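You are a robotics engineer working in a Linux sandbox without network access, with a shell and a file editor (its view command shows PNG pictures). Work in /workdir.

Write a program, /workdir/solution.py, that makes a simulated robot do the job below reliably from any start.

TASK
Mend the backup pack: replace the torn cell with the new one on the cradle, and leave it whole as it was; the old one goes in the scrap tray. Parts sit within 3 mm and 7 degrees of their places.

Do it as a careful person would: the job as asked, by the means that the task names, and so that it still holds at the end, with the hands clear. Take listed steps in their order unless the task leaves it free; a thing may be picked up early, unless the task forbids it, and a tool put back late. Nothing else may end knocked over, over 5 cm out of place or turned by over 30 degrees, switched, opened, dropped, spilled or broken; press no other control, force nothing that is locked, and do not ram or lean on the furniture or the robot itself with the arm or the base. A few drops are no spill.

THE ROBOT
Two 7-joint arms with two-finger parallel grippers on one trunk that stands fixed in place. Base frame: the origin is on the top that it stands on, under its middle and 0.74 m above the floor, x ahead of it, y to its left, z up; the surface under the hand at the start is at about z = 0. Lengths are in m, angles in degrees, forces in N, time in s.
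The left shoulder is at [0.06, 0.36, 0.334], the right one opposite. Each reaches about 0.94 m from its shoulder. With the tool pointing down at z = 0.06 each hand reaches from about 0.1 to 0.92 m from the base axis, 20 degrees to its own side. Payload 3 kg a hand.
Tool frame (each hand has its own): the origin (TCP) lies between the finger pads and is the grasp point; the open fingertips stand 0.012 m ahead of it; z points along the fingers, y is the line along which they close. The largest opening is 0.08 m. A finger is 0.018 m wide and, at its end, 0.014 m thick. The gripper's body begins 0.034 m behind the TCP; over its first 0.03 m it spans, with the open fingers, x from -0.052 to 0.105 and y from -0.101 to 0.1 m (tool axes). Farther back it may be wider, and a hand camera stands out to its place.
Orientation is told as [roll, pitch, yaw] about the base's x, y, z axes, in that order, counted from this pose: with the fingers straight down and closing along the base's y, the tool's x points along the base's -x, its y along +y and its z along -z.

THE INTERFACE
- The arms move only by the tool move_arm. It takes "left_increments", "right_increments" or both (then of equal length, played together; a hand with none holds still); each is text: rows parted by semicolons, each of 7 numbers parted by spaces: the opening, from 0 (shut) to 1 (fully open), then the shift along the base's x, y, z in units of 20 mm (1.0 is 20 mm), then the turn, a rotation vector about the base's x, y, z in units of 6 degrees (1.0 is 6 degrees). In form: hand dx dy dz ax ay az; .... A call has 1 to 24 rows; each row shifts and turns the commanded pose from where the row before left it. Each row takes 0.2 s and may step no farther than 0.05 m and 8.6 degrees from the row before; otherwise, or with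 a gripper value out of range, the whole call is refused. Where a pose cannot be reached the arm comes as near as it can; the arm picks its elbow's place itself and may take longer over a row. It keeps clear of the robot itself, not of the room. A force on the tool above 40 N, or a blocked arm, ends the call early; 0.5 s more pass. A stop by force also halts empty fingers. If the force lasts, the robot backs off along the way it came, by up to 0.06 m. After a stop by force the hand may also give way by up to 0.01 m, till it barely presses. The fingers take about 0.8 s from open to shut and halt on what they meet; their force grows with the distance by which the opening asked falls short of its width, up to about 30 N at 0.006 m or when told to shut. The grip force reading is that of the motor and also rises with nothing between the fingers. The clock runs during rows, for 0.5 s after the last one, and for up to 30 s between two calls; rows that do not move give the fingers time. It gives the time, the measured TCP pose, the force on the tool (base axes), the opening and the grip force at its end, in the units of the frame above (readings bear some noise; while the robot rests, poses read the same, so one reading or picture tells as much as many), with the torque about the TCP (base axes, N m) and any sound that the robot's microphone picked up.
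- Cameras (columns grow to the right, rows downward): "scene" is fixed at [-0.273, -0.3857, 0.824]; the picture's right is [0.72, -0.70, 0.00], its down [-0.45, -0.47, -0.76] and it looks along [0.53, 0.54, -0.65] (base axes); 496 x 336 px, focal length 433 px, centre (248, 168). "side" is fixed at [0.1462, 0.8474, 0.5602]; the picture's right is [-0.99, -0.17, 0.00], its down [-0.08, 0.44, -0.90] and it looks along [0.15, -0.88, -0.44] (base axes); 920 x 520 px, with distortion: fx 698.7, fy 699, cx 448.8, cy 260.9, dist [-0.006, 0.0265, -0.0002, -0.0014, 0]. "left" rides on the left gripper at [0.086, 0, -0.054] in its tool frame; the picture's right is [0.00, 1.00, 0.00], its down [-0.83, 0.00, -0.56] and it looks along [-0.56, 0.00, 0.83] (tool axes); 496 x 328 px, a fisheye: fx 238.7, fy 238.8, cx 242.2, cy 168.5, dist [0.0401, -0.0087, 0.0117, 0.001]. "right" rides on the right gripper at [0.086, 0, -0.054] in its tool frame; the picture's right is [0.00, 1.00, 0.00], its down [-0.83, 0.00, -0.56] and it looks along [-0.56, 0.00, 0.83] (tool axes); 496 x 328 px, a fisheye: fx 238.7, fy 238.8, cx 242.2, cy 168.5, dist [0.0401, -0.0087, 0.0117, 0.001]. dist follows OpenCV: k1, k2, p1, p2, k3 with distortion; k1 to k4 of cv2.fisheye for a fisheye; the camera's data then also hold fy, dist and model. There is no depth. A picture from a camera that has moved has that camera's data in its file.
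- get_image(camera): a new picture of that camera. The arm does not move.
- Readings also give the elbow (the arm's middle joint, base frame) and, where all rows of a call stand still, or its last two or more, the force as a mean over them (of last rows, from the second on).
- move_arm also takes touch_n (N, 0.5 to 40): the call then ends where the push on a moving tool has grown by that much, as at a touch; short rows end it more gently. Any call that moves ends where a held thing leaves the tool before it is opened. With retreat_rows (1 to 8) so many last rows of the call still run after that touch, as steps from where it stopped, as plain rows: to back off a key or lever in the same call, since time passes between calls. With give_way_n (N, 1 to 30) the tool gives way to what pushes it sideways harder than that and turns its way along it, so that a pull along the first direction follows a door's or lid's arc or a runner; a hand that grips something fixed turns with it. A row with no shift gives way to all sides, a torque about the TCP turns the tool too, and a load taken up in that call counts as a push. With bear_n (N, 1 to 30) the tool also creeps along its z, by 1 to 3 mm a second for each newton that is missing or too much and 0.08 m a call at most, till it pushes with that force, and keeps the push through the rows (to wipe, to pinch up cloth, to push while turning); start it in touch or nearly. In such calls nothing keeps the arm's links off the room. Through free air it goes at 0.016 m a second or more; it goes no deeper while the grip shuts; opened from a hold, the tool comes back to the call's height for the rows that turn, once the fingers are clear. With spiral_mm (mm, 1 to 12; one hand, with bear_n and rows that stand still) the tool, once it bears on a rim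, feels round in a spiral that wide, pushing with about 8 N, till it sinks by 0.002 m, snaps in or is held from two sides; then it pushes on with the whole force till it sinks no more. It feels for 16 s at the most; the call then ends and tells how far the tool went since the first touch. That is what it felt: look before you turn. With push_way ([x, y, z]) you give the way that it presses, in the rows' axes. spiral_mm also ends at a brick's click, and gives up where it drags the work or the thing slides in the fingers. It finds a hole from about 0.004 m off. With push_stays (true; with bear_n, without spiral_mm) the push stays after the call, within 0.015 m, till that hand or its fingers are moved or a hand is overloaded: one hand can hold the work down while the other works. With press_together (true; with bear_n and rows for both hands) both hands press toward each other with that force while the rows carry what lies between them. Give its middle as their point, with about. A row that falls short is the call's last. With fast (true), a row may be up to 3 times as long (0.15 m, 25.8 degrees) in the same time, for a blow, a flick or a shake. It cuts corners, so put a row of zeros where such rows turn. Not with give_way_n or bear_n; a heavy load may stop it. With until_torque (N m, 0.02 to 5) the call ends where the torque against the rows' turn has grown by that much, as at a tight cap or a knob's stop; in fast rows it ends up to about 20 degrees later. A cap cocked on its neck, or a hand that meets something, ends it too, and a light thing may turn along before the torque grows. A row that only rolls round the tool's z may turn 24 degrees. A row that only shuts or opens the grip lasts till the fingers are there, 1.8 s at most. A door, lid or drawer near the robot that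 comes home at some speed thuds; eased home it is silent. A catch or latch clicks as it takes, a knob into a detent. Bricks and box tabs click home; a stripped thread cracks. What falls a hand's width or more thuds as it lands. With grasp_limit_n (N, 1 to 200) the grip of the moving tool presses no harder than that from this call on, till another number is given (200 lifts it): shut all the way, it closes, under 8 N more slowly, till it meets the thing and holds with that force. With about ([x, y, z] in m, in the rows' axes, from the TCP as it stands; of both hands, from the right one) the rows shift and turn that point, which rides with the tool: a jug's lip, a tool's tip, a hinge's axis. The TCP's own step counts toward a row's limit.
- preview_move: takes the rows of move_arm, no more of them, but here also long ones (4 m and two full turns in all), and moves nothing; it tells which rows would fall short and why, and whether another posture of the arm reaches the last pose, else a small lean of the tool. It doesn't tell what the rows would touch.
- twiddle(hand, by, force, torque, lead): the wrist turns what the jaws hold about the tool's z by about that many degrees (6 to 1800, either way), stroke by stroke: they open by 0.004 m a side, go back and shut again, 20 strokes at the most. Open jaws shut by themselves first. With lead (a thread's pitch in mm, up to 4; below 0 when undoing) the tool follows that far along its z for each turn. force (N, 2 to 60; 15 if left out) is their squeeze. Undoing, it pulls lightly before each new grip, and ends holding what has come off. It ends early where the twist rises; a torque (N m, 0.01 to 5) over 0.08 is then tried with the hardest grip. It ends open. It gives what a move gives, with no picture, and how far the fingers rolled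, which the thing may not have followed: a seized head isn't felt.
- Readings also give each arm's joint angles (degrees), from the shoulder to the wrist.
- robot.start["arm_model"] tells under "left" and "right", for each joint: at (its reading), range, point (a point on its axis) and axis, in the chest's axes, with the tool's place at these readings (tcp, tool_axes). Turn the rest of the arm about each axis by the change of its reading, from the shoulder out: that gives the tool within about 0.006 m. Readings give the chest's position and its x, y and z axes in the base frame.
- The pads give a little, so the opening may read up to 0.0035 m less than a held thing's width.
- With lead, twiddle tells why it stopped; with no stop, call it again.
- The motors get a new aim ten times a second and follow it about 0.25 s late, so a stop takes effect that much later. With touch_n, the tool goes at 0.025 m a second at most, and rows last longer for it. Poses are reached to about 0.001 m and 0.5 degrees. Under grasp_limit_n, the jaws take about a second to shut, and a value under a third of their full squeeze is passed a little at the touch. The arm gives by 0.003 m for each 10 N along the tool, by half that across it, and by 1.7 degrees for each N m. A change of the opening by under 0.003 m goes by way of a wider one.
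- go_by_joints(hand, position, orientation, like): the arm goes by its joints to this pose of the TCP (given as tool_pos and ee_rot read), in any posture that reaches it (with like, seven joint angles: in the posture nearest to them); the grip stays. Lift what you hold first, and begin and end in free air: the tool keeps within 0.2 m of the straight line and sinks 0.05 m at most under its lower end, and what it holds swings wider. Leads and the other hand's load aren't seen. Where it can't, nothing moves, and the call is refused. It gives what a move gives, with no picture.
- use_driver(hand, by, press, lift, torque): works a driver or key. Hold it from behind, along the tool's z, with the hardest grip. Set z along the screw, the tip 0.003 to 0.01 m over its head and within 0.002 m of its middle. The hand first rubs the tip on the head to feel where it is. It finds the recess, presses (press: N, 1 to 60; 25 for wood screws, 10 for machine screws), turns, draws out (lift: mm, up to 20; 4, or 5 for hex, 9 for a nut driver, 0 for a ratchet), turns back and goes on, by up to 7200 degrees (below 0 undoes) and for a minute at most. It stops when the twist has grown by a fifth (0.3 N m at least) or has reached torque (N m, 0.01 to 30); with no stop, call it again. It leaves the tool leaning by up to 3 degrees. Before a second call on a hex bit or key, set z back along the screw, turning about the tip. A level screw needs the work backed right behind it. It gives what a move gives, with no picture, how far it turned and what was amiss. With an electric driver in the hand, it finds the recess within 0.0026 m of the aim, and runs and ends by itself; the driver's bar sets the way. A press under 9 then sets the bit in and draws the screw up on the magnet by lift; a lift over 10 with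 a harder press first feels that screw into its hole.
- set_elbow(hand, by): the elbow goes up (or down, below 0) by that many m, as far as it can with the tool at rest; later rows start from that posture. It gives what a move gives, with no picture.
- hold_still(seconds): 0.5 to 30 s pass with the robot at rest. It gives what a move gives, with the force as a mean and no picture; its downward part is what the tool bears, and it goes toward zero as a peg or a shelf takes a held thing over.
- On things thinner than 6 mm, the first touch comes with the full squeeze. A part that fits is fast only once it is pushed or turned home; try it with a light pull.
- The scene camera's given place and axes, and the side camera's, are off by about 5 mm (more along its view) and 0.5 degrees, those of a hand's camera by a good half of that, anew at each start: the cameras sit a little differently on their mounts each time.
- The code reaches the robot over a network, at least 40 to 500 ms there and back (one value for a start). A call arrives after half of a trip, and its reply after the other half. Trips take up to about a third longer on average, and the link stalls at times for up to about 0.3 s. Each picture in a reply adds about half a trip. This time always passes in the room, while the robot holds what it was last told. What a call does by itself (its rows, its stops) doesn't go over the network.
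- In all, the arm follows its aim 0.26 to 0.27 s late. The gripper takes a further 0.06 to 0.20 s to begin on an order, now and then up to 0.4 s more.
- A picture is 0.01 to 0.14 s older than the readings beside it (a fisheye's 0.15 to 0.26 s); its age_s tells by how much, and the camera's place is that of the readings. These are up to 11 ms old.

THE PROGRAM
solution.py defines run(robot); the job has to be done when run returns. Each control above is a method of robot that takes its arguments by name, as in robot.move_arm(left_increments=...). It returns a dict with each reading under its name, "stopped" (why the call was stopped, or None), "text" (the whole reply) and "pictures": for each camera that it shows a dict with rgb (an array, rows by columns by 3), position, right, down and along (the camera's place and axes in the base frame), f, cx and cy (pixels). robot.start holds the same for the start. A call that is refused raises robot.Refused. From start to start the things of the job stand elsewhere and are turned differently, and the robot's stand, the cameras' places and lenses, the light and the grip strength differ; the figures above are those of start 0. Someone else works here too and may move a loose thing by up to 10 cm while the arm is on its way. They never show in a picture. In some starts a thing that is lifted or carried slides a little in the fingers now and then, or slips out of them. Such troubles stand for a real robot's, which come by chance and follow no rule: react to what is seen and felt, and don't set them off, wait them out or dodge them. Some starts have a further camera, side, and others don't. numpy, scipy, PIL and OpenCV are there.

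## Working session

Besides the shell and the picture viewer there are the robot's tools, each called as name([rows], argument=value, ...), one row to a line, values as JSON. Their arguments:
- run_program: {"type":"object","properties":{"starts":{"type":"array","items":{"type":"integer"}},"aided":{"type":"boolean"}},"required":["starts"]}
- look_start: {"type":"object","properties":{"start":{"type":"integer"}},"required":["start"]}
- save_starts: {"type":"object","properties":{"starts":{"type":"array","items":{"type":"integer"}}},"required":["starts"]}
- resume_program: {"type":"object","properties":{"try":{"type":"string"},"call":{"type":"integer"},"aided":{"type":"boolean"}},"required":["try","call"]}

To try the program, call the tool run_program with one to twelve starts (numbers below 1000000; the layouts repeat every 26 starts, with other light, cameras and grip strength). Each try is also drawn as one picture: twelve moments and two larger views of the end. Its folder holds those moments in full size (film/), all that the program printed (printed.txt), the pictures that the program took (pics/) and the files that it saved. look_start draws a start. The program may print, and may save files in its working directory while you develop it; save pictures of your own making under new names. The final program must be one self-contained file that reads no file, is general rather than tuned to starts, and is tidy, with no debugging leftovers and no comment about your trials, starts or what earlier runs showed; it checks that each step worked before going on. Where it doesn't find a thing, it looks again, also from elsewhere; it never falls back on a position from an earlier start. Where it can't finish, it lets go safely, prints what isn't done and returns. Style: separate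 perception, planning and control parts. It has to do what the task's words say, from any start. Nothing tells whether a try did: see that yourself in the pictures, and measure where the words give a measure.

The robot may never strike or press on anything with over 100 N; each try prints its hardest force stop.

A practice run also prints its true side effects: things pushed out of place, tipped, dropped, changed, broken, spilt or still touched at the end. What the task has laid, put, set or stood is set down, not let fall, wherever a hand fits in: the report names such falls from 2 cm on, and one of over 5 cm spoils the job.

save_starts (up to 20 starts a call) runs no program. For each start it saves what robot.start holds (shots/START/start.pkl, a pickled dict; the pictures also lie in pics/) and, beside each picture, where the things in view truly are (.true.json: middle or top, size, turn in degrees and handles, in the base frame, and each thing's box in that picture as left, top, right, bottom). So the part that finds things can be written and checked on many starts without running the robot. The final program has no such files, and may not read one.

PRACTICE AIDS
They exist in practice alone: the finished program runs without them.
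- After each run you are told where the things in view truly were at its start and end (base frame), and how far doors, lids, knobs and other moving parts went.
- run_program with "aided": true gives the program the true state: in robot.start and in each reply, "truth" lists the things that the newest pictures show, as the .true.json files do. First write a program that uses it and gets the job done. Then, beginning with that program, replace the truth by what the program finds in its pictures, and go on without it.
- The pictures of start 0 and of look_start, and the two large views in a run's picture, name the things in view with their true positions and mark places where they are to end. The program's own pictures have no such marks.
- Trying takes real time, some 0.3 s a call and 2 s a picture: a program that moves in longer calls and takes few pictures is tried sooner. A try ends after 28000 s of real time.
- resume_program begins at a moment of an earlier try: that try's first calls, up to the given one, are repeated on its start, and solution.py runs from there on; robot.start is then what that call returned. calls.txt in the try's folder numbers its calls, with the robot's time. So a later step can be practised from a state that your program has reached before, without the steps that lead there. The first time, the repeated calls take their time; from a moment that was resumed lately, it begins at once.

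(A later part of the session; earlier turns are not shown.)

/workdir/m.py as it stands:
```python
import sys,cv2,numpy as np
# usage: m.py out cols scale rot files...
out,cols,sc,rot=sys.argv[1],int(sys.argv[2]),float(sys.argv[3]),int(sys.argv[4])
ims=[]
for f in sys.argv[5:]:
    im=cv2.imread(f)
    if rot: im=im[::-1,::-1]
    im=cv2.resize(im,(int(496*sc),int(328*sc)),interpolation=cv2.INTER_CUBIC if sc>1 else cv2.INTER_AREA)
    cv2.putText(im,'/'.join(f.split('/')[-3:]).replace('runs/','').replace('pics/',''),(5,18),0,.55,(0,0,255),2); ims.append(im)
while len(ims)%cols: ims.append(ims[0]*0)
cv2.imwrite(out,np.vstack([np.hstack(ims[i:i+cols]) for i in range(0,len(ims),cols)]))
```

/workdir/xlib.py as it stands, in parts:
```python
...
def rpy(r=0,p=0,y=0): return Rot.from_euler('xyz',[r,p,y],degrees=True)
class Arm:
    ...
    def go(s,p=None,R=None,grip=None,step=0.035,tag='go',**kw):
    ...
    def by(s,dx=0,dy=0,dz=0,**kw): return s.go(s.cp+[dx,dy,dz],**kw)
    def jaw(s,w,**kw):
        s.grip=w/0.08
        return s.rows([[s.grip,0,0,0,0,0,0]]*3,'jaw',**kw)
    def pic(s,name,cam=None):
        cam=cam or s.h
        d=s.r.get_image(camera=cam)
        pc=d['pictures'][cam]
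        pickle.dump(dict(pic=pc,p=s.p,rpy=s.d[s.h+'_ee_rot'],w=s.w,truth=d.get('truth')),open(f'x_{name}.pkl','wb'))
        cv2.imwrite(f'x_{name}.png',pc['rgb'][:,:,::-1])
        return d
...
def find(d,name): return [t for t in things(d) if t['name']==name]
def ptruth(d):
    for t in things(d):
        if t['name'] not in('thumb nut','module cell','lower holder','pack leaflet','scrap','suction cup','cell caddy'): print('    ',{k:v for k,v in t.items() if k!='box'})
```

View /workdir/v/a.png

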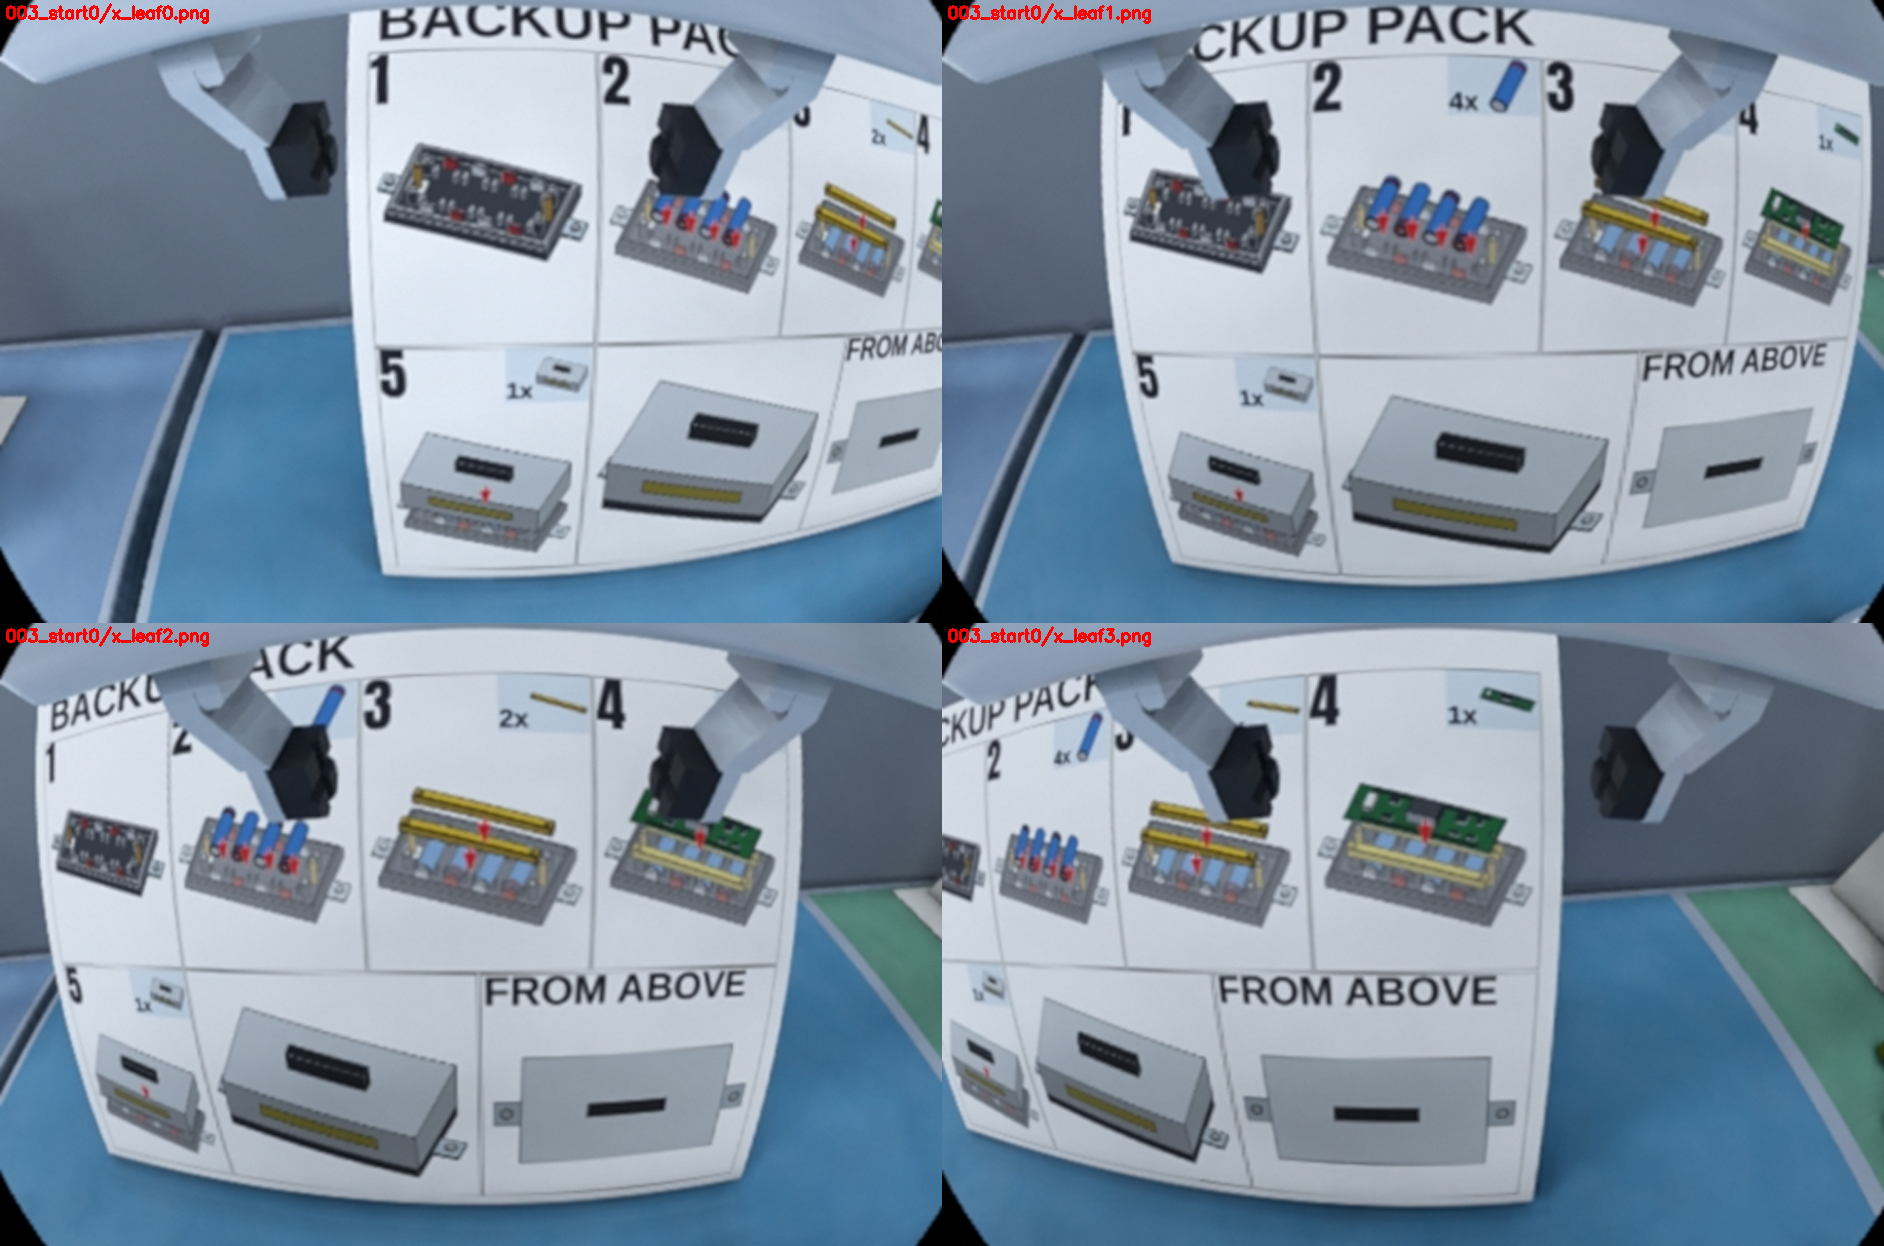

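View /workdir/v/b.png

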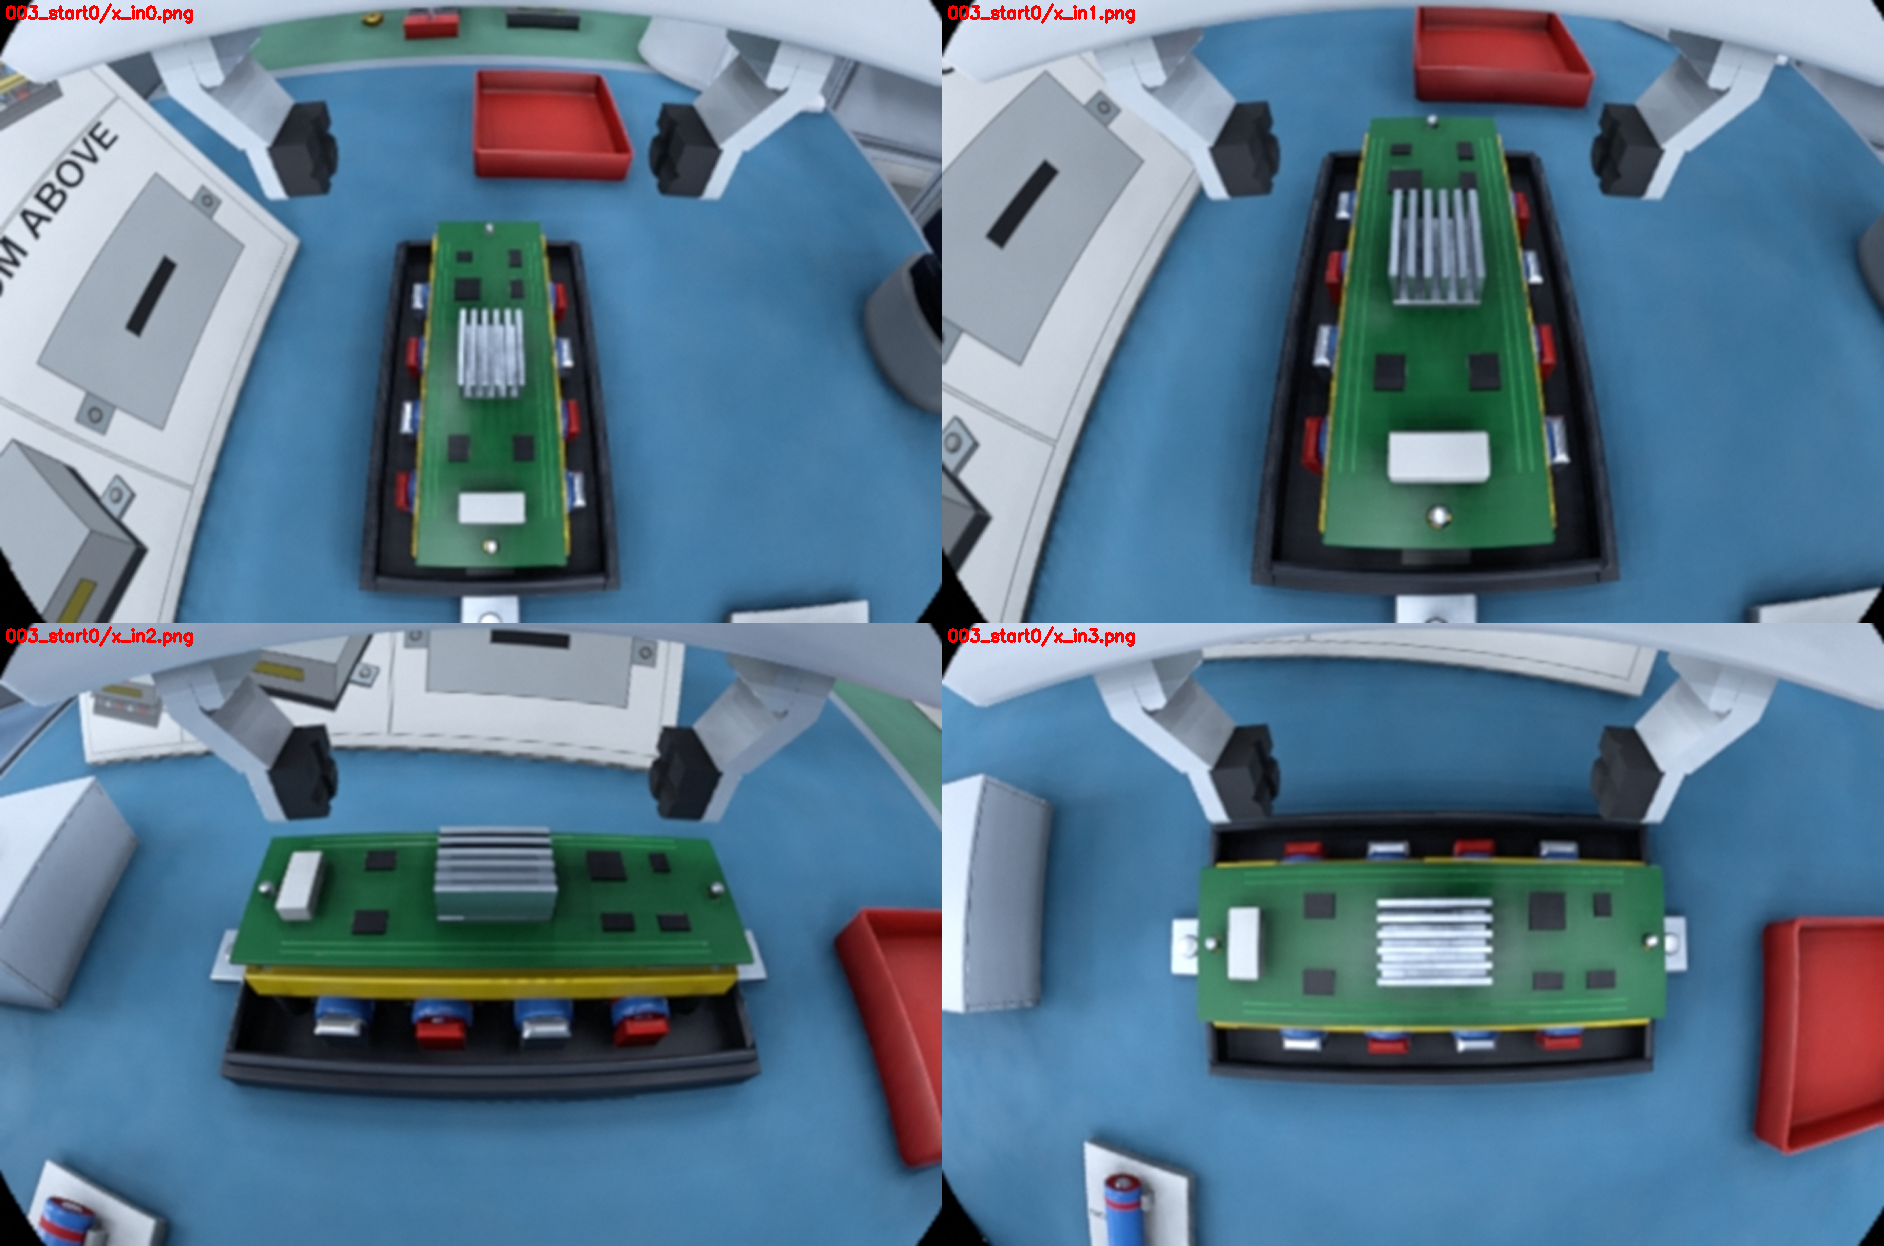

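```bash
cd /workdir; cat >> xlib.py <<'E'
def settle(A,p,R=None,tol=0.0003,n=6,gain=1.0):
    p=np.array(p)
    for i in range(n):
        e=p-A.p
        if np.abs(e).max()<tol: break
        A.go(A.cp+gain*e,tag='  settle e=%s'%np.round(e*1000,1))
E
cat > e2.py <<'E'
def run(robot):
    L=Arm(robot,'left'); A=Arm(robot,'right')
    lid=np.array(find(robot.start,'pack lid')[0]['centre']); x,y=lid[:2]
    L.go([0.45,0.6,0.40])
    A.go([0.35,-0.1,0.33])
    Y=rpy(0,0,90)
    def move(name,src,z,w,dst,zd):
        A.go([*src,0.13],Y,grip=w/0.08); 
        A.go([*src,z+0.025],step=0.02); settle(A,[*src,z+0.025]); d=A.pic(name+'_a'); ptruth(d)
        A.by(dz=-0.025,step=0.01); settle(A,[*src,z]); d=A.pic(name+'_b')
        A.jaw(0); A.pic(name+'_c')
        for i in range(6): A.by(dz=0.0015)
        A.go([*src,0.13],step=0.01); d=A.pic(name+'_d'); ptruth(d); A.pic(name+'_ds','side')
        A.go([*dst,0.13])
        A.go([*dst,zd+0.012])
        A.go([*dst,zd-0.008],touch_n=3,step=0.002)
        A.jaw(w)
        A.go([*dst,0.10]);d=A.pic(name+'_e'); ptruth(d)
        A.go([*dst,0.13])
    def views(name):
        A.go([x,y,0.13],Y,grip=1); A.pic(name+'0')
        A.go([x,y,0.07],Y,grip=1); A.pic(name+'1')
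        A.go([x,y+0.04,0.08],rpy(0,30,90),grip=1); A.pic(name+'2')
        A.go([x+0.04,y,0.08],rpy(0,30,0)); A.pic(name+'3')
        A.go([x,y,0.07],rpy(0,0,0)); A.pic(name+'4')
        A.go([x,y,0.13],Y)
    move('lid',(x,y),0.079,0.04,(0.33,0.33),0.065)
    move('board',(x,y),0.056,0.045,(0.38,-0.2+0.0),0.015) if 0 else move('board',(x,y),0.056,0.045,(0.17,0.02),0.015)
    views('nb')
    move('clipA',(x-0.022,y),0.040,0.026,(0.22,0.25),0.013)
    views('nc')
E
cat xlib.py e2.py > solution.py
```

```text
(no output)
```

run_program(starts=[0], aided=true)

```text
start 0: the program ran to its end; ended at 122 s after 120 calls; force stops 0; side effects: none; picture: runs/004_start0/film.png
truly, at the start (base frame, m): cell middle [0.157, 0.165, 0.017], turned -99.0 degrees; pack lid middle [0.298, 0.02, 0.049], turned -90.0 degrees; scrap top [0.253, -0.2, 0.004], turned -90.0 degrees; pack leaflet middle [0.537, 0.116, 0.133], turned -97.0 degrees; scrap tray middle [0.253, -0.2, 0.013], turned -90.0 degrees; thumb nut middle [0.433, -0.44, 0.007], turned -90.0 degrees
truly, at the end (base frame, m): cell middle [0.298, 0.068, 0.017], turned -90.0 degrees; cell middle [0.298, 0.036, 0.017], turned -90.0 degrees; cell middle [0.157, 0.165, 0.017], turned -99.0 degrees; cell middle [0.298, -0.028, 0.017], turned -90.0 degrees; cell clip middle [0.222, 0.251, 0.006], turned -90.0 degrees; cell clip middle [0.32, 0.02, 0.032], turned -90.0 degrees; protection board middle [0.168, 0.021, 0.009], turned -90.0 degrees; pack lid middle [0.33, 0.329, 0.035], turned -90.0 degrees; torn cell middle [0.298, 0.004, 0.017], turned -90.0 degrees; scrap top [0.253, -0.2, 0.004], turned -90.0 degrees; cradle middle [0.158, 0.165, 0.008], turned -99.0 degrees; scrap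 tray middle [0.253, -0.2, 0.013], turned -90.0 degrees; pack leaflet middle [0.537, 0.116, 0.133], turned -97.0 degrees; suction cup middle [0.238, 0.583, 0.018], turned -90.0 degrees
 {'name': 'cell clip', 'centre': [0.222, 0.251, 0.006], 'size': [0.152, 0.012, 0.011], 'yaw': -90.0, 'tilt': 0, 'foot_top_z': [0.0, 0.011]}
     {'name': 'cell clip', 'centre': [0.32, 0.02, 0.032], 'size': [0.152, 0.012, 0.011], 'yaw': -90.0, 'tilt': 0, 'foot_top_z': [0.027, 0.038]}
     {'name': 'protection board', 'centre': [0.168, 0.021, 0.009], 'size': [0.158, 0.052, 0.017], 'yaw': -90.0, 'tilt': 0, 'foot_top_z': [0.0, 0.017]}
     {'name': 'pack lid', 'centre': [0.33, 0.329, 0.035], 'size': [0.182, 0.106, 0.07], 'yaw': -90.0, 'tilt': 0, 'foot_top_z': [0.0, 0.07]}
     {'name': 'torn cell', 'centre': [0.298, 0.004, 0.017], 'size': [0.018, 0.018, 0.065], 'yaw': -90.0, 'tilt': 90, 'foot_top_z': [0.008, 0.026]}
     {'name': 'cradle', 'centre': [0.158, 0.165, 0.008], 'size': [0.06, 0.08, 0.016], 'yaw': -99.0, 'tilt': 0, 'foot_top_z': [0.0, 0.016]}
     {'name': 'gland nut', 'centre': [0.18, 0.583, 0.015], 'size': [0.026, 0.026, 0.014], 'yaw': -90.0, 'tilt': 0, 'foot_top_z': [0.008, 0.022]}
     {'name': 'cup board', 'centre': [0.208, 0.655, 0.007], 'size': [0.19, 0.11, 0.014], 'yaw': -90.0, 'tilt': 0, 'foot_top_z': [0.0, 0.014]}
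109.3 r go: p=[0.2183, 0.247, 0.128] cmd=[0.22 0.25 0.13] r=[-0.1, 0.1, 90.2] F=[0.4, 0.2, -0.6] T=[0.02, 0.02, 0.03] w=0.0265 gf=0.2 q=[56.8, 30.6, 19.6, 109.6, -15.0, 42.3, -5.1] stop=None
111.5 r go: p=[0.2971, 0.016, 0.1298] cmd=[0.298 0.02  0.13 ] r=[0.1, -0.2, 90.0] F=[0.8, 0.6, 0.9] T=[-0.02, -0.03, 0.0] w=0.08 gf=0.1 q=[36.7, 5.2, 20.4, 148.3, -3.6, 26.8, -29.7] stop=None
112.8 r go: p=[0.2988, 0.0161, 0.0689] cmd=[0.298 0.02  0.07 ] r=[0.1, -0.1, 90.0] F=[-0.9, 0.8, 0.3] T=[0.02, 0.0, 0.0] w=0.08 gf=0.1 q=[39.1, 16.0, 15.9, 146.9, -13.7, 18.0, -22.5] stop=None
114.3 r go: p=[0.2976, 0.0571, 0.0817] cmd=[0.298 0.06  0.08 ] r=[0.2, 29.7, 90.0] F=[-0.8, -0.4, 0.4] T=[0.03, 0.02, -0.01] w=0.08 gf=0.1 q=[51.4, 27.4, 13.2, 119.8, -20.4, 62.9, -11.2] stop=None
117.5 r go: p=[0.3369, 0.0182, 0.0811] cmd=[0.338 0.02  0.08 ] r=[-0.1, 30.0, -0.3] F=[-0.7, 0.3, 0.4] T=[0.04, 0.0, -0.01] w=0.08 gf=0.0 q=[40.3, 23.1, 7.0, 127.7, 23.8, 53.1, 29.1] stop=None
119.0 r go: p=[0.2976, 0.0199, 0.0698] cmd=[0.298 0.02  0.07 ] r=[0.0, 0.0, -0.3] F=[-0.1, 0.6, -0.6] T=[0.0, 0.02, 0.01] w=0.08 gf=0.1 q=[59.7, 15.4, -1.5, 146.7, 1.3, 17.9, 57.4] stop=None
122.1 r go: p=[0.2962, 0.0178, 0.1304] cmd=[0.298 0.02  0.13 ] r=[0.0, -0.2, 90.0] F=[0.3, -0.5, 0.1] T=[0.02, -0.01, -0.04] w=0.08 gf=0.0 q=[44.5, 5.1, 13.1, 148.1, -2.3, 26.8, -30.4] stop=None
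```

```bash
cd /workdir; R=runs/004_start0; grep -v "^     {" $R/printed.txt | sed 's/ q=\[[^]]*\]//; s/ stop=None//; s/ T=\[[^]]*\]//' | cut -c1-200 | head -90; python m.py v/a.png 2 1.9 1 $R/x_nb[1-4].png; python m.py v/b.png 2 1.9 1 $R/x_nc[1-4].png
```

```text
2.6 l go: p=[0.4509, 0.5963, 0.4006] cmd=[0.45 0.6  0.4 ] r=[-0.1, 0.0, 0.0] F=[-0.7, 0.9, -1.0] w=0.0799 gf=0.0
4.4 r go: p=[0.3493, -0.1012, 0.3282] cmd=[ 0.35 -0.1   0.33] r=[0.0, -0.2, 0.0] F=[-0.3, -0.2, -0.6] w=0.0801 gf=0.1
7.4 r go: p=[0.2972, 0.0205, 0.13] cmd=[0.298 0.02  0.13 ] r=[0.1, 0.3, 90.4] F=[0.8, 0.5, 0.0] w=0.0401 gf=0.0
8.4 r go: p=[0.2983, 0.0196, 0.1052] cmd=[0.298 0.02  0.104] r=[0.1, 0.2, 90.1] F=[1.0, -0.4, -0.6] w=0.0401 gf=0.0
9.2 r   settle e=[-0.3  0.4 -1.2]: p=[0.2981, 0.0199, 0.1037] cmd=[0.2977 0.0204 0.1028] r=[0.1, 0.2, 90.1] F=[0.7, 0.1, 0.3] w=0.0401 gf=0.0
10.0 r   settle e=[-0.1  0.1  0.3]: p=[0.2981, 0.0198, 0.1038] cmd=[0.2976 0.0205 0.1031] r=[0.1, 0.2, 90.1] F=[0.0, 0.2, 0.8] w=0.0401 gf=0.0
11.4 r go: p=[0.2983, 0.02, 0.0774] cmd=[0.2976 0.0205 0.0781] r=[0.1, 0.2, 90.2] F=[-0.5, -0.5, -0.5] w=0.0401 gf=0.0
12.2 r   settle e=[-0.3  0.   1.6]: p=[0.2983, 0.0197, 0.0787] cmd=[0.2973 0.0205 0.0797] r=[0.1, 0.2, 90.1] F=[0.0, 0.7, -0.3] w=0.0401 gf=0.0
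13.0 r   settle e=[-0.3  0.3  0.3]: p=[0.2976, 0.0205, 0.0797] cmd=[0.297  0.0208 0.08  ] r=[0.1, 0.2, 90.1] F=[0.1, 0.7, -0.3] w=0.0401 gf=0.1
13.8 r   settle e=[ 0.4 -0.5 -0.7]: p=[0.2976, 0.0208, 0.0786] cmd=[0.2974 0.0203 0.0793] r=[0.1, 0.2, 90.1] F=[0.1, -0.2, 0.1] w=0.0401 gf=0.1
14.6 r   settle e=[ 0.4 -0.8  0.4]: p=[0.2987, 0.0193, 0.0796] cmd=[0.2978 0.0195 0.0797] r=[0.1, 0.2, 90.1] F=[-0.1, -0.2, -0.1] w=0.0401 gf=0.1
15.4 r   settle e=[-0.7  0.7 -0.6]: p=[0.2978, 0.0201, 0.0786] cmd=[0.2971 0.0202 0.0791] r=[0.1, 0.2, 90.2] F=[-0.3, 0.7, -0.2] w=0.0401 gf=0.1
16.2 r   settle e=[ 0.2 -0.1  0.4]: p=[0.2979, 0.02, 0.0787] cmd=[0.2973 0.0201 0.0795] r=[0.1, 0.2, 90.1] F=[0.3, -1.0, 0.3] w=0.0401 gf=0.1
18.0 r jaw: p=[0.298, 0.02, 0.0787] cmd=[0.2973 0.0201 0.0795] r=[0.1, 0.2, 90.1] F=[1.1, -0.3, 0.3] w=0.0141 gf=29.9
18.9 r go: p=[0.298, 0.02, 0.0787] cmd=[0.2973 0.0201 0.081 ] r=[0.1, 0.2, 90.1] F=[1.7, 1.4, -5.2] w=0.0141 gf=29.7
19.8 r go: p=[0.2977, 0.0206, 0.0815] cmd=[0.2973 0.0201 0.0825] r=[0.1, 0.2, 90.1] F=[-0.2, 0.3, -1.4] w=0.0141 gf=30.5
20.6 r go: p=[0.2977, 0.0202, 0.083] cmd=[0.2973 0.0201 0.084 ] r=[0.1, 0.2, 90.1] F=[-0.3, -0.4, -1.4] w=0.0141 gf=29.9
21.4 r go: p=[0.2976, 0.0202, 0.0845] cmd=[0.2973 0.0201 0.0855] r=[0.1, 0.2, 90.1] F=[-0.2, -0.1, -0.7] w=0.0141 gf=29.9
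22.2 r go: p=[0.2976, 0.0201, 0.0859] cmd=[0.2973 0.0201 0.087 ] r=[0.1, 0.2, 90.1] F=[0.3, -0.2, -2.2] w=0.0141 gf=30.4
23.0 r go: p=[0.2976, 0.0199, 0.0874] cmd=[0.2973 0.0201 0.0885] r=[0.1, 0.2, 90.1] F=[0.3, 0.1, -1.3] w=0.0141 gf=29.7
24.7 r go: p=[0.2984, 0.0199, 0.1297] cmd=[0.298 0.02  0.13 ] r=[0.1, 0.2, 90.1] F=[0.4, -0.8, -1.1] w=0.0141 gf=30.4
27.6 r go: p=[0.3296, 0.327, 0.1294] cmd=[0.33 0.33 0.13] r=[0.1, 0.2, 90.1] F=[-0.9, 0.3, -1.6] w=0.0141 gf=29.4
28.6 r go: p=[0.3306, 0.3282, 0.0755] cmd=[0.33  0.33  0.077] r=[0.0, 0.1, 90.1] F=[-0.3, 0.6, -1.4] w=0.0141 gf=30.3
30.9 r go: p=[0.3304, 0.3291, 0.0643] cmd=[0.33  0.33  0.057] r=[0.1, 0.1, 90.2] F=[0.1, 0.6, 0.0] w=0.0141 gf=30.1 stop=stopped in row 8 (right hand): the force on the tool changed by as much as was 
   TEXT 
32.5 r jaw: p=[0.3304, 0.3291, 0.0642] cmd=[0.3304 0.3291 0.0643] r=[0.1, 0.1, 90.1] F=[-0.5, 0.3, 0.2] w=0.0398 gf=0.1
33.5 r go: p=[0.3314, 0.3305, 0.0997] cmd=[0.33 0.33 0.1 ] r=[0.1, 0.1, 90.1] F=[-1.1, -0.2, 0.2] w=0.0398 gf=0.1
34.4 r go: p=[0.3294, 0.3299, 0.1293] cmd=[0.33 0.33 0.13] r=[0.1, 0.2, 90.1] F=[0.3, -0.4, -0.5] w=0.0398 gf=0.0
36.9 r go: p=[0.2992, 0.0214, 0.1278] cmd=[0.298 0.02  0.13 ] r=[-0.2, -0.4, 89.6] F=[0.1, 0.7, 0.1] w=0.045 gf=0.0
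38.1 r go: p=[0.2953, 0.0207, 0.0804] cmd=[0.298 0.02  0.081] r=[-0.1, -0.1, 89.7] F=[-1.2, 0.6, 0.2] w=0.045 gf=0.1
38.9 r   settle e=[ 2.7 -0.7  0.6]: p=[0.2985, 0.0192, 0.082] cmd=[0.3007 0.0193 0.0816] r=[-0.1, -0.2, 89.6] F=[-1.1, -0.1, 0.0] w=0.045 gf=0.0
39.7 r   settle e=[-0.5  0.8 -1. ]: p=[0.2981, 0.0208, 0.0806] cmd=[0.3002 0.0201 0.0806] r=[-0.1, -0.1, 89.7] F=[-0.5, -0.8, 0.4] w=0.045 gf=0.0
40.5 r   settle e=[-0.1 -0.8  0.4]: p=[0.2991, 0.0199, 0.0807] cmd=[0.3001 0.0193 0.081 ] r=[-0.1, -0.2, 89.6] F=[-0.3, 0.7, -0.1] w=0.045 gf=0.1
41.3 r   settle e=[-1.1  0.1  0.3]: p=[0.2985, 0.0192, 0.0816] cmd=[0.299  0.0194 0.0813] r=[-0.1, -0.2, 89.6] F=[-0.3, 0.2, 0.2] w=0.045 gf=0.0
42.1 r   settle e=[-0.5  0.8 -0.6]: p=[0.2982, 0.0207, 0.0804] cmd=[0.2985 0.0202 0.0807] r=[-0.1, -0.2, 89.7] F=[-0.6, 0.5, -1.0] w=0.045 gf=0.0
42.9 r   settle e=[-0.2 -0.7  0.6]: p=[0.2977, 0.02, 0.0806] cmd=[0.2983 0.0195 0.0813] r=[-0.1, -0.2, 89.6] F=[-0.1, 0.6, 0.3] w=0.045 gf=0.0
44.3 r go: p=[0.297, 0.0196, 0.0556] cmd=[0.2983 0.0195 0.0563] r=[-0.1, -0.2, 89.7] F=[-0.1, -1.6, -0.9] w=0.045 gf=0.0
45.1 r   settle e=[1.  0.4 0.4]: p=[0.2985, 0.0194, 0.0566] cmd=[0.2993 0.0199 0.0567] r=[-0.1, -0.2, 89.6] F=[-0.4, 0.1, -0.3] w=0.045 gf=0.0
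45.9 r   settle e=[-0.5  0.6 -0.6]: p=[0.2978, 0.0202, 0.0559] cmd=[0.2988 0.0205 0.0561] r=[-0.1, -0.2, 89.7] F=[0.1, -0.4, 0.0] w=0.045 gf=0.1
47.6 r jaw: p=[0.2981, 0.0202, 0.0559] cmd=[0.2988 0.0205 0.0561] r=[-0.1, -0.2, 89.7] F=[0.4, -0.3, 0.5] w=0.0234 gf=29.8
48.6 r go: p=[0.2981, 0.0202, 0.0559] cmd=[0.2988 0.0205 0.0576] r=[-0.1, -0.2, 89.7] F=[1.3, 1.8, -6.0] w=0.0234 gf=29.8
49.4 r go: p=[0.298, 0.0208, 0.0583] cmd=[0.2988 0.0205 0.0591] r=[-0.1, 0.0, 89.6] F=[0.3, -2.9, -0.8] w=0.0234 gf=30.7
50.2 r go: p=[0.2981, 0.0208, 0.0596] cmd=[0.2988 0.0205 0.0606] r=[-0.1, 0.0, 89.7] F=[-2.2, -2.0, -0.2] w=0.0234 gf=29.9
51.0 r go: p=[0.2987, 0.0208, 0.0622] cmd=[0.2988 0.0205 0.0621] r=[-0.2, -0.2, 89.6] F=[0.9, -1.1, -0.5] w=0.0234 gf=29.9
51.9 r go: p=[0.2983, 0.0207, 0.0632] cmd=[0.2988 0.0205 0.0636] r=[-0.1, -0.2, 89.6] F=[0.4, -0.3, -0.2] w=0.0234 gf=30.1
52.7 r go: p=[0.2977, 0.0211, 0.0653] cmd=[0.2988 0.0205 0.0651] r=[-0.1, -0.2, 89.6] F=[0.2, 0.7, -0.5] w=0.0234 gf=29.8
54.7 r go: p=[0.2983, 0.0184, 0.13] cmd=[0.298 0.02  0.13 ] r=[-0.1, -0.2, 89.6] F=[-0.3, -0.8, -1.0] w=0.0234 gf=29.7
56.4 r go: p=[0.1684, 0.0219, 0.1307] cmd=[0.17 0.02 0.13] r=[-0.1, -0.2, 89.7] F=[-0.5, -1.5, -1.9] w=0.0234 gf=30.0
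57.6 r go: p=[0.1689, 0.0181, 0.0258] cmd=[0.17  0.02  0.027] r=[-0.1, -0.2, 89.6] F=[0.0, -0.2, -0.3] w=0.0234 gf=29.8
59.9 r go: p=[0.1683, 0.021, 0.0147] cmd=[0.17  0.02  0.007] r=[-0.1, -0.2, 89.6] F=[-0.4, 1.5, -0.7] w=0.0234 gf=29.6 stop=stopped in row 8 (right hand): the force on the tool changed by as much as w
   TEXT 
61.5 r jaw: p=[0.1689, 0.0216, 0.0148] cmd=[0.1683 0.021  0.0147] r=[-0.1, -0.2, 89.6] F=[0.0, -0.2, -0.3] w=0.0455 gf=0.1
62.7 r go: p=[0.1705, 0.0205, 0.1006] cmd=[0.17 0.02 0.1 ] r=[-0.1, -0.3, 89.6] F=[0.3, -0.2, 0.0] w=0.0455 gf=0.0
63.7 r go: p=[0.1702, 0.0202, 0.1298] cmd=[0.17 0.02 0.13] r=[-0.1, -0.2, 89.6] F=[-1.3, -0.2, -1.1] w=0.0455 gf=0.0
65.1 r go: p=[0.2963, 0.0202, 0.1289] cmd=[0.298 0.02  0.13 ] r=[0.0, 0.3, 90.4] F=[0.0, 0.0, 0.7] w=0.0801 gf=0.0
66.2 r go: p=[0.2977, 0.0203, 0.0713] cmd=[0.298 0.02  0.07 ] r=[-0.1, 0.3, 90.3] F=[0.5, -0.3, 0.5] w=0.0801 gf=0.0
67.8 r go: p=[0.2992, 0.0586, 0.0806] cmd=[0.298 0.06  0.08 ] r=[0.4, 30.0, 90.1] F=[0.0, -0.5, -0.5] w=0.0801 gf=0.1
70.9 r go: p=[0.3383, 0.0193, 0.0807] cmd=[0.338 0.02  0.08 ] r=[0.1, 30.1, 0.1] F=[0.1, -0.1, 0.4] w=0.0801 gf=0.1
72.5 r go: p=[0.2996, 0.02, 0.0714] cmd=[0.298 0.02  0.07 ] r=[0.1, 0.1, 0.2] F=[-0.4, -0.4, 0.0] w=0.0801 gf=0.0
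75.6 r go: p=[0.2984, 0.0193, 0.1313] cmd=[0.298 0.02  0.13 ] r=[0.1, 0.0, 90.4] F=[-0.4, -0.7, -0.4] w=0.0801 gf=0.0
77.0 r go: p=[0.2775, 0.0206, 0.1313] cmd=[0.276 0.02  0.13 ] r=[0.1, -0.1, 90.2] F=[-0.4, -0.2, 0.4] w=0.0265 gf=0.0
78.5 r go: p=[0.2774, 0.0202, 0.0655] cmd=[0.276 0.02  0.065] r=[0.1, -0.1, 90.2] F=[0.1, 0.5, 0.5] w=0.0265 gf=0.1
79.3 r   settle e=[-1.4 -0.2 -0.5]: p=[0.2757, 0.0195, 0.0645] cmd=[0.2746 0.0198 0.0645] r=[0.1, -0.1, 90.2] F=[0.7, -0.7, -0.1] w=0.0265 gf=0.0
80.1 r   settle e=[0.3 0.5 0.5]: p=[0.2758, 0.0195, 0.0658] cmd=[0.2749 0.0203 0.065 ] r=[0.1, -0.1, 90.2] F=[-0.5, 0.6, 0.6] w=0.0265 gf=0.0
80.9 r   settle e=[ 0.2  0.5 -0.8]: p=[0.2757, 0.0195, 0.0656] cmd=[0.2751 0.0208 0.0642] r=[0.1, -0.1, 90.2] F=[-0.5, -0.2, -0.1] w=0.0265 gf=0.1
81.7 r   settle e=[ 0.3  0.5 -0.6]: p=[0.2769, 0.0209, 0.0651] cmd=[0.2754 0.0213 0.0636] r=[0.1, -0.1, 90.2] F=[-0.7, 0.5, 0.2] w=0.0265 gf=0.0
82.5 r   settle e=[-0.9 -0.9 -0.1]: p=[0.2758, 0.0202, 0.0652] cmd=[0.2745 0.0204 0.0635] r=[0.1, -0.1, 90.2] F=[-0.4, 0.9, -0.2] w=0.0265 gf=0.1
83.9 r go: p=[0.2762, 0.0192, 0.0389] cmd=[0.2745 0.0204 0.0385] r=[0.1, -0.1, 90.2] F=[0.7, 0.2, 0.5] w=0.0265 gf=0.1
84.7 r   settle e=[-0.2  0.8  1.1]: p=[0.2763, 0.0209, 0.0405] cmd=[0.2743 0.0212 0.0396] r=[0.1, -0.1, 90.2] F=[-0.1, 0.7, 1.2] w=0.0265 gf=0.0
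85.5 r   settle e=[-0.3 -0.9 -0.5]: p=[0.2757, 0.0201, 0.0395] cmd=[0.274  0.0203 0.0391] r=[0.1, -0.1, 90.2] F=[0.4, -0.5, 0.6] w=0.0265 gf=0.1
86.3 r   settle e=[ 0.3 -0.1  0.5]: p=[0.2757, 0.0201, 0.0396] cmd=[0.2743 0.0202 0.0396] r=[0.1, -0.1, 90.2] F=[-0.5, -0.6, 0.5] w=0.0265 gf=0.1
87.1 r   settle e=[ 0.3 -0.1  0.4]: p=[0.2756, 0.0206, 0.0406] cmd=[0.2746 0.0201 0.04  ] r=[0.1, -0.1, 90.2] F=[0.4, 0.0, -0.7] w=0.0265 gf=0.0
87.9 r   settle e=[ 0.4 -0.6 -0.6]: p=[0.2763, 0.0198, 0.0408] cmd=[0.275  0.0195 0.0394] r=[0.1, -0.1, 90.2] F=[-1.2, 0.5, 0.6] w=0.0265 gf=0.0
88.8 r   settle e=[-0.3  0.2 -0.8]: p=[0.2762, 0.0197, 0.0398] cmd=[0.2747 0.0197 0.0386] r=[0.1, -0.1, 90.2] F=[-0.5, 1.0, 0.0] w=0.0265 gf=0.0
90.7 r jaw: p=[0.2759, 0.0196, 0.0398] cmd=[0.2747 0.0197 0.0386] r=[0.1, -0.1, 90.2] F=[-2.0, -0.3, 0.6] w=0.0113 gf=29.8
92.4 r go: p=[0.2759, 0.0197, 0.0398] cmd=[0.2747 0.0197 0.0401] r=[0.1, -0.1, 90.2] F=[2.0, -0.7, -2.7] w=0.0113 gf=30.1
94.0 r go: p=[0.2758, 0.0192, 0.0419] cmd=[0.2747 0.0197 0.0416] r=[0.1, -0.1, 90.2] F=[0.2, -0.6, 0.3] w=0.0113 gf=29.8
94.8 r go: p=[0.2758, 0.0195, 0.0432] cmd=[0.2747 0.0197 0.0431] r=[0.1, -0.1, 90.2] F=[-0.7, -0.9, -0.7] w=0.0113 gf=30.1
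95.7 r go: p=[0.2759, 0.0194, 0.0442] cmd=[0.2747 0.0197 0.0446] r=[0.1, -0.1, 90.2] F=[0.6, 0.5, -0.5] w=0.0113 gf=30.1
96.5 r go: p=[0.2757, 0.0195, 0.0467] cmd=[0.2747 0.0197 0.0461] r=[0.1, -0.1, 90.2] F=[-0.1, -0.5, -0.9] w=0.0113 gf=29.7
97.3 r go: p=[0.2761, 0.0197, 0.0479] cmd=[0.2747 0.0197 0.0476] r=[0.1, -0.1, 90.2] F=[-0.6, 0.2, -0.8] w=0.0113 gf=29.9
99.7 r go: p=[0.2769, 0.0184, 0.1306] cmd=[0.276 0.02  0.13 ] r=[0.1, -0.1, 90.2] F=[-0.1, 0.2, 0.0] w=0.0113 gf=29.9
102.4 r go: p=[0.2193, 0.2515, 0.1308] cmd=[0.22 0.25 0.13] r=[0.0, 0.1, 90.3] F=[0.6, -0.9, -0.7] w=0.0113 gf=29.8
103.6 r go: p=[0.2191, 0.2509, 0.0255] cmd=[0.22  0.25  0.025] r=[0.0, 0.1, 90.2] F=[-0.6, 0.5, 0.3] w=0.0113 gf=29.9
105.7 r go: p=[0.2208, 0.2513, 0.0157] cmd=[0.22  0.25  0.005] r=[-0.1, 0.2, 90.3] F=[0.3, -0.1, 1.5] w=0.0113 gf=30.0 stop=stopped in row 7 (right hand): the force on the tool changed by as much as w
   TEXT 
107.1 r jaw: p=[0.2207, 0.2507, 0.0159] cmd=[0.2208 0.2513 0.0157] r=[-0.2, 0.1, 90.3] F=[0.0, -0.3, 0.7] w=0.0265 gf=0.1
108.3 r go: p=[0.2183, 0.2476, 0.0997] cmd=[0.22 0.25 0.1 ] r=[-0.2, 0.1, 90.3] F=[0.4, -0.5, 1.2] w=0.0265 gf=0.0
109.3 r go: p=[0.2183, 0.247, 0.128] cmd=[0.22 0.25 0.13] r=[-0.1, 0.1, 90.2] F=[0.4, 0.2, -0.6] w=0.0265 gf=0.2
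111.5 r go: p=[0.2971, 0.016, 0.1298] cmd=[0.298 0.02  0.13 ] r=[0.1, -0.2, 90.0] F=[0.8, 0.6, 0.9] w=0.08 gf=0.1
```

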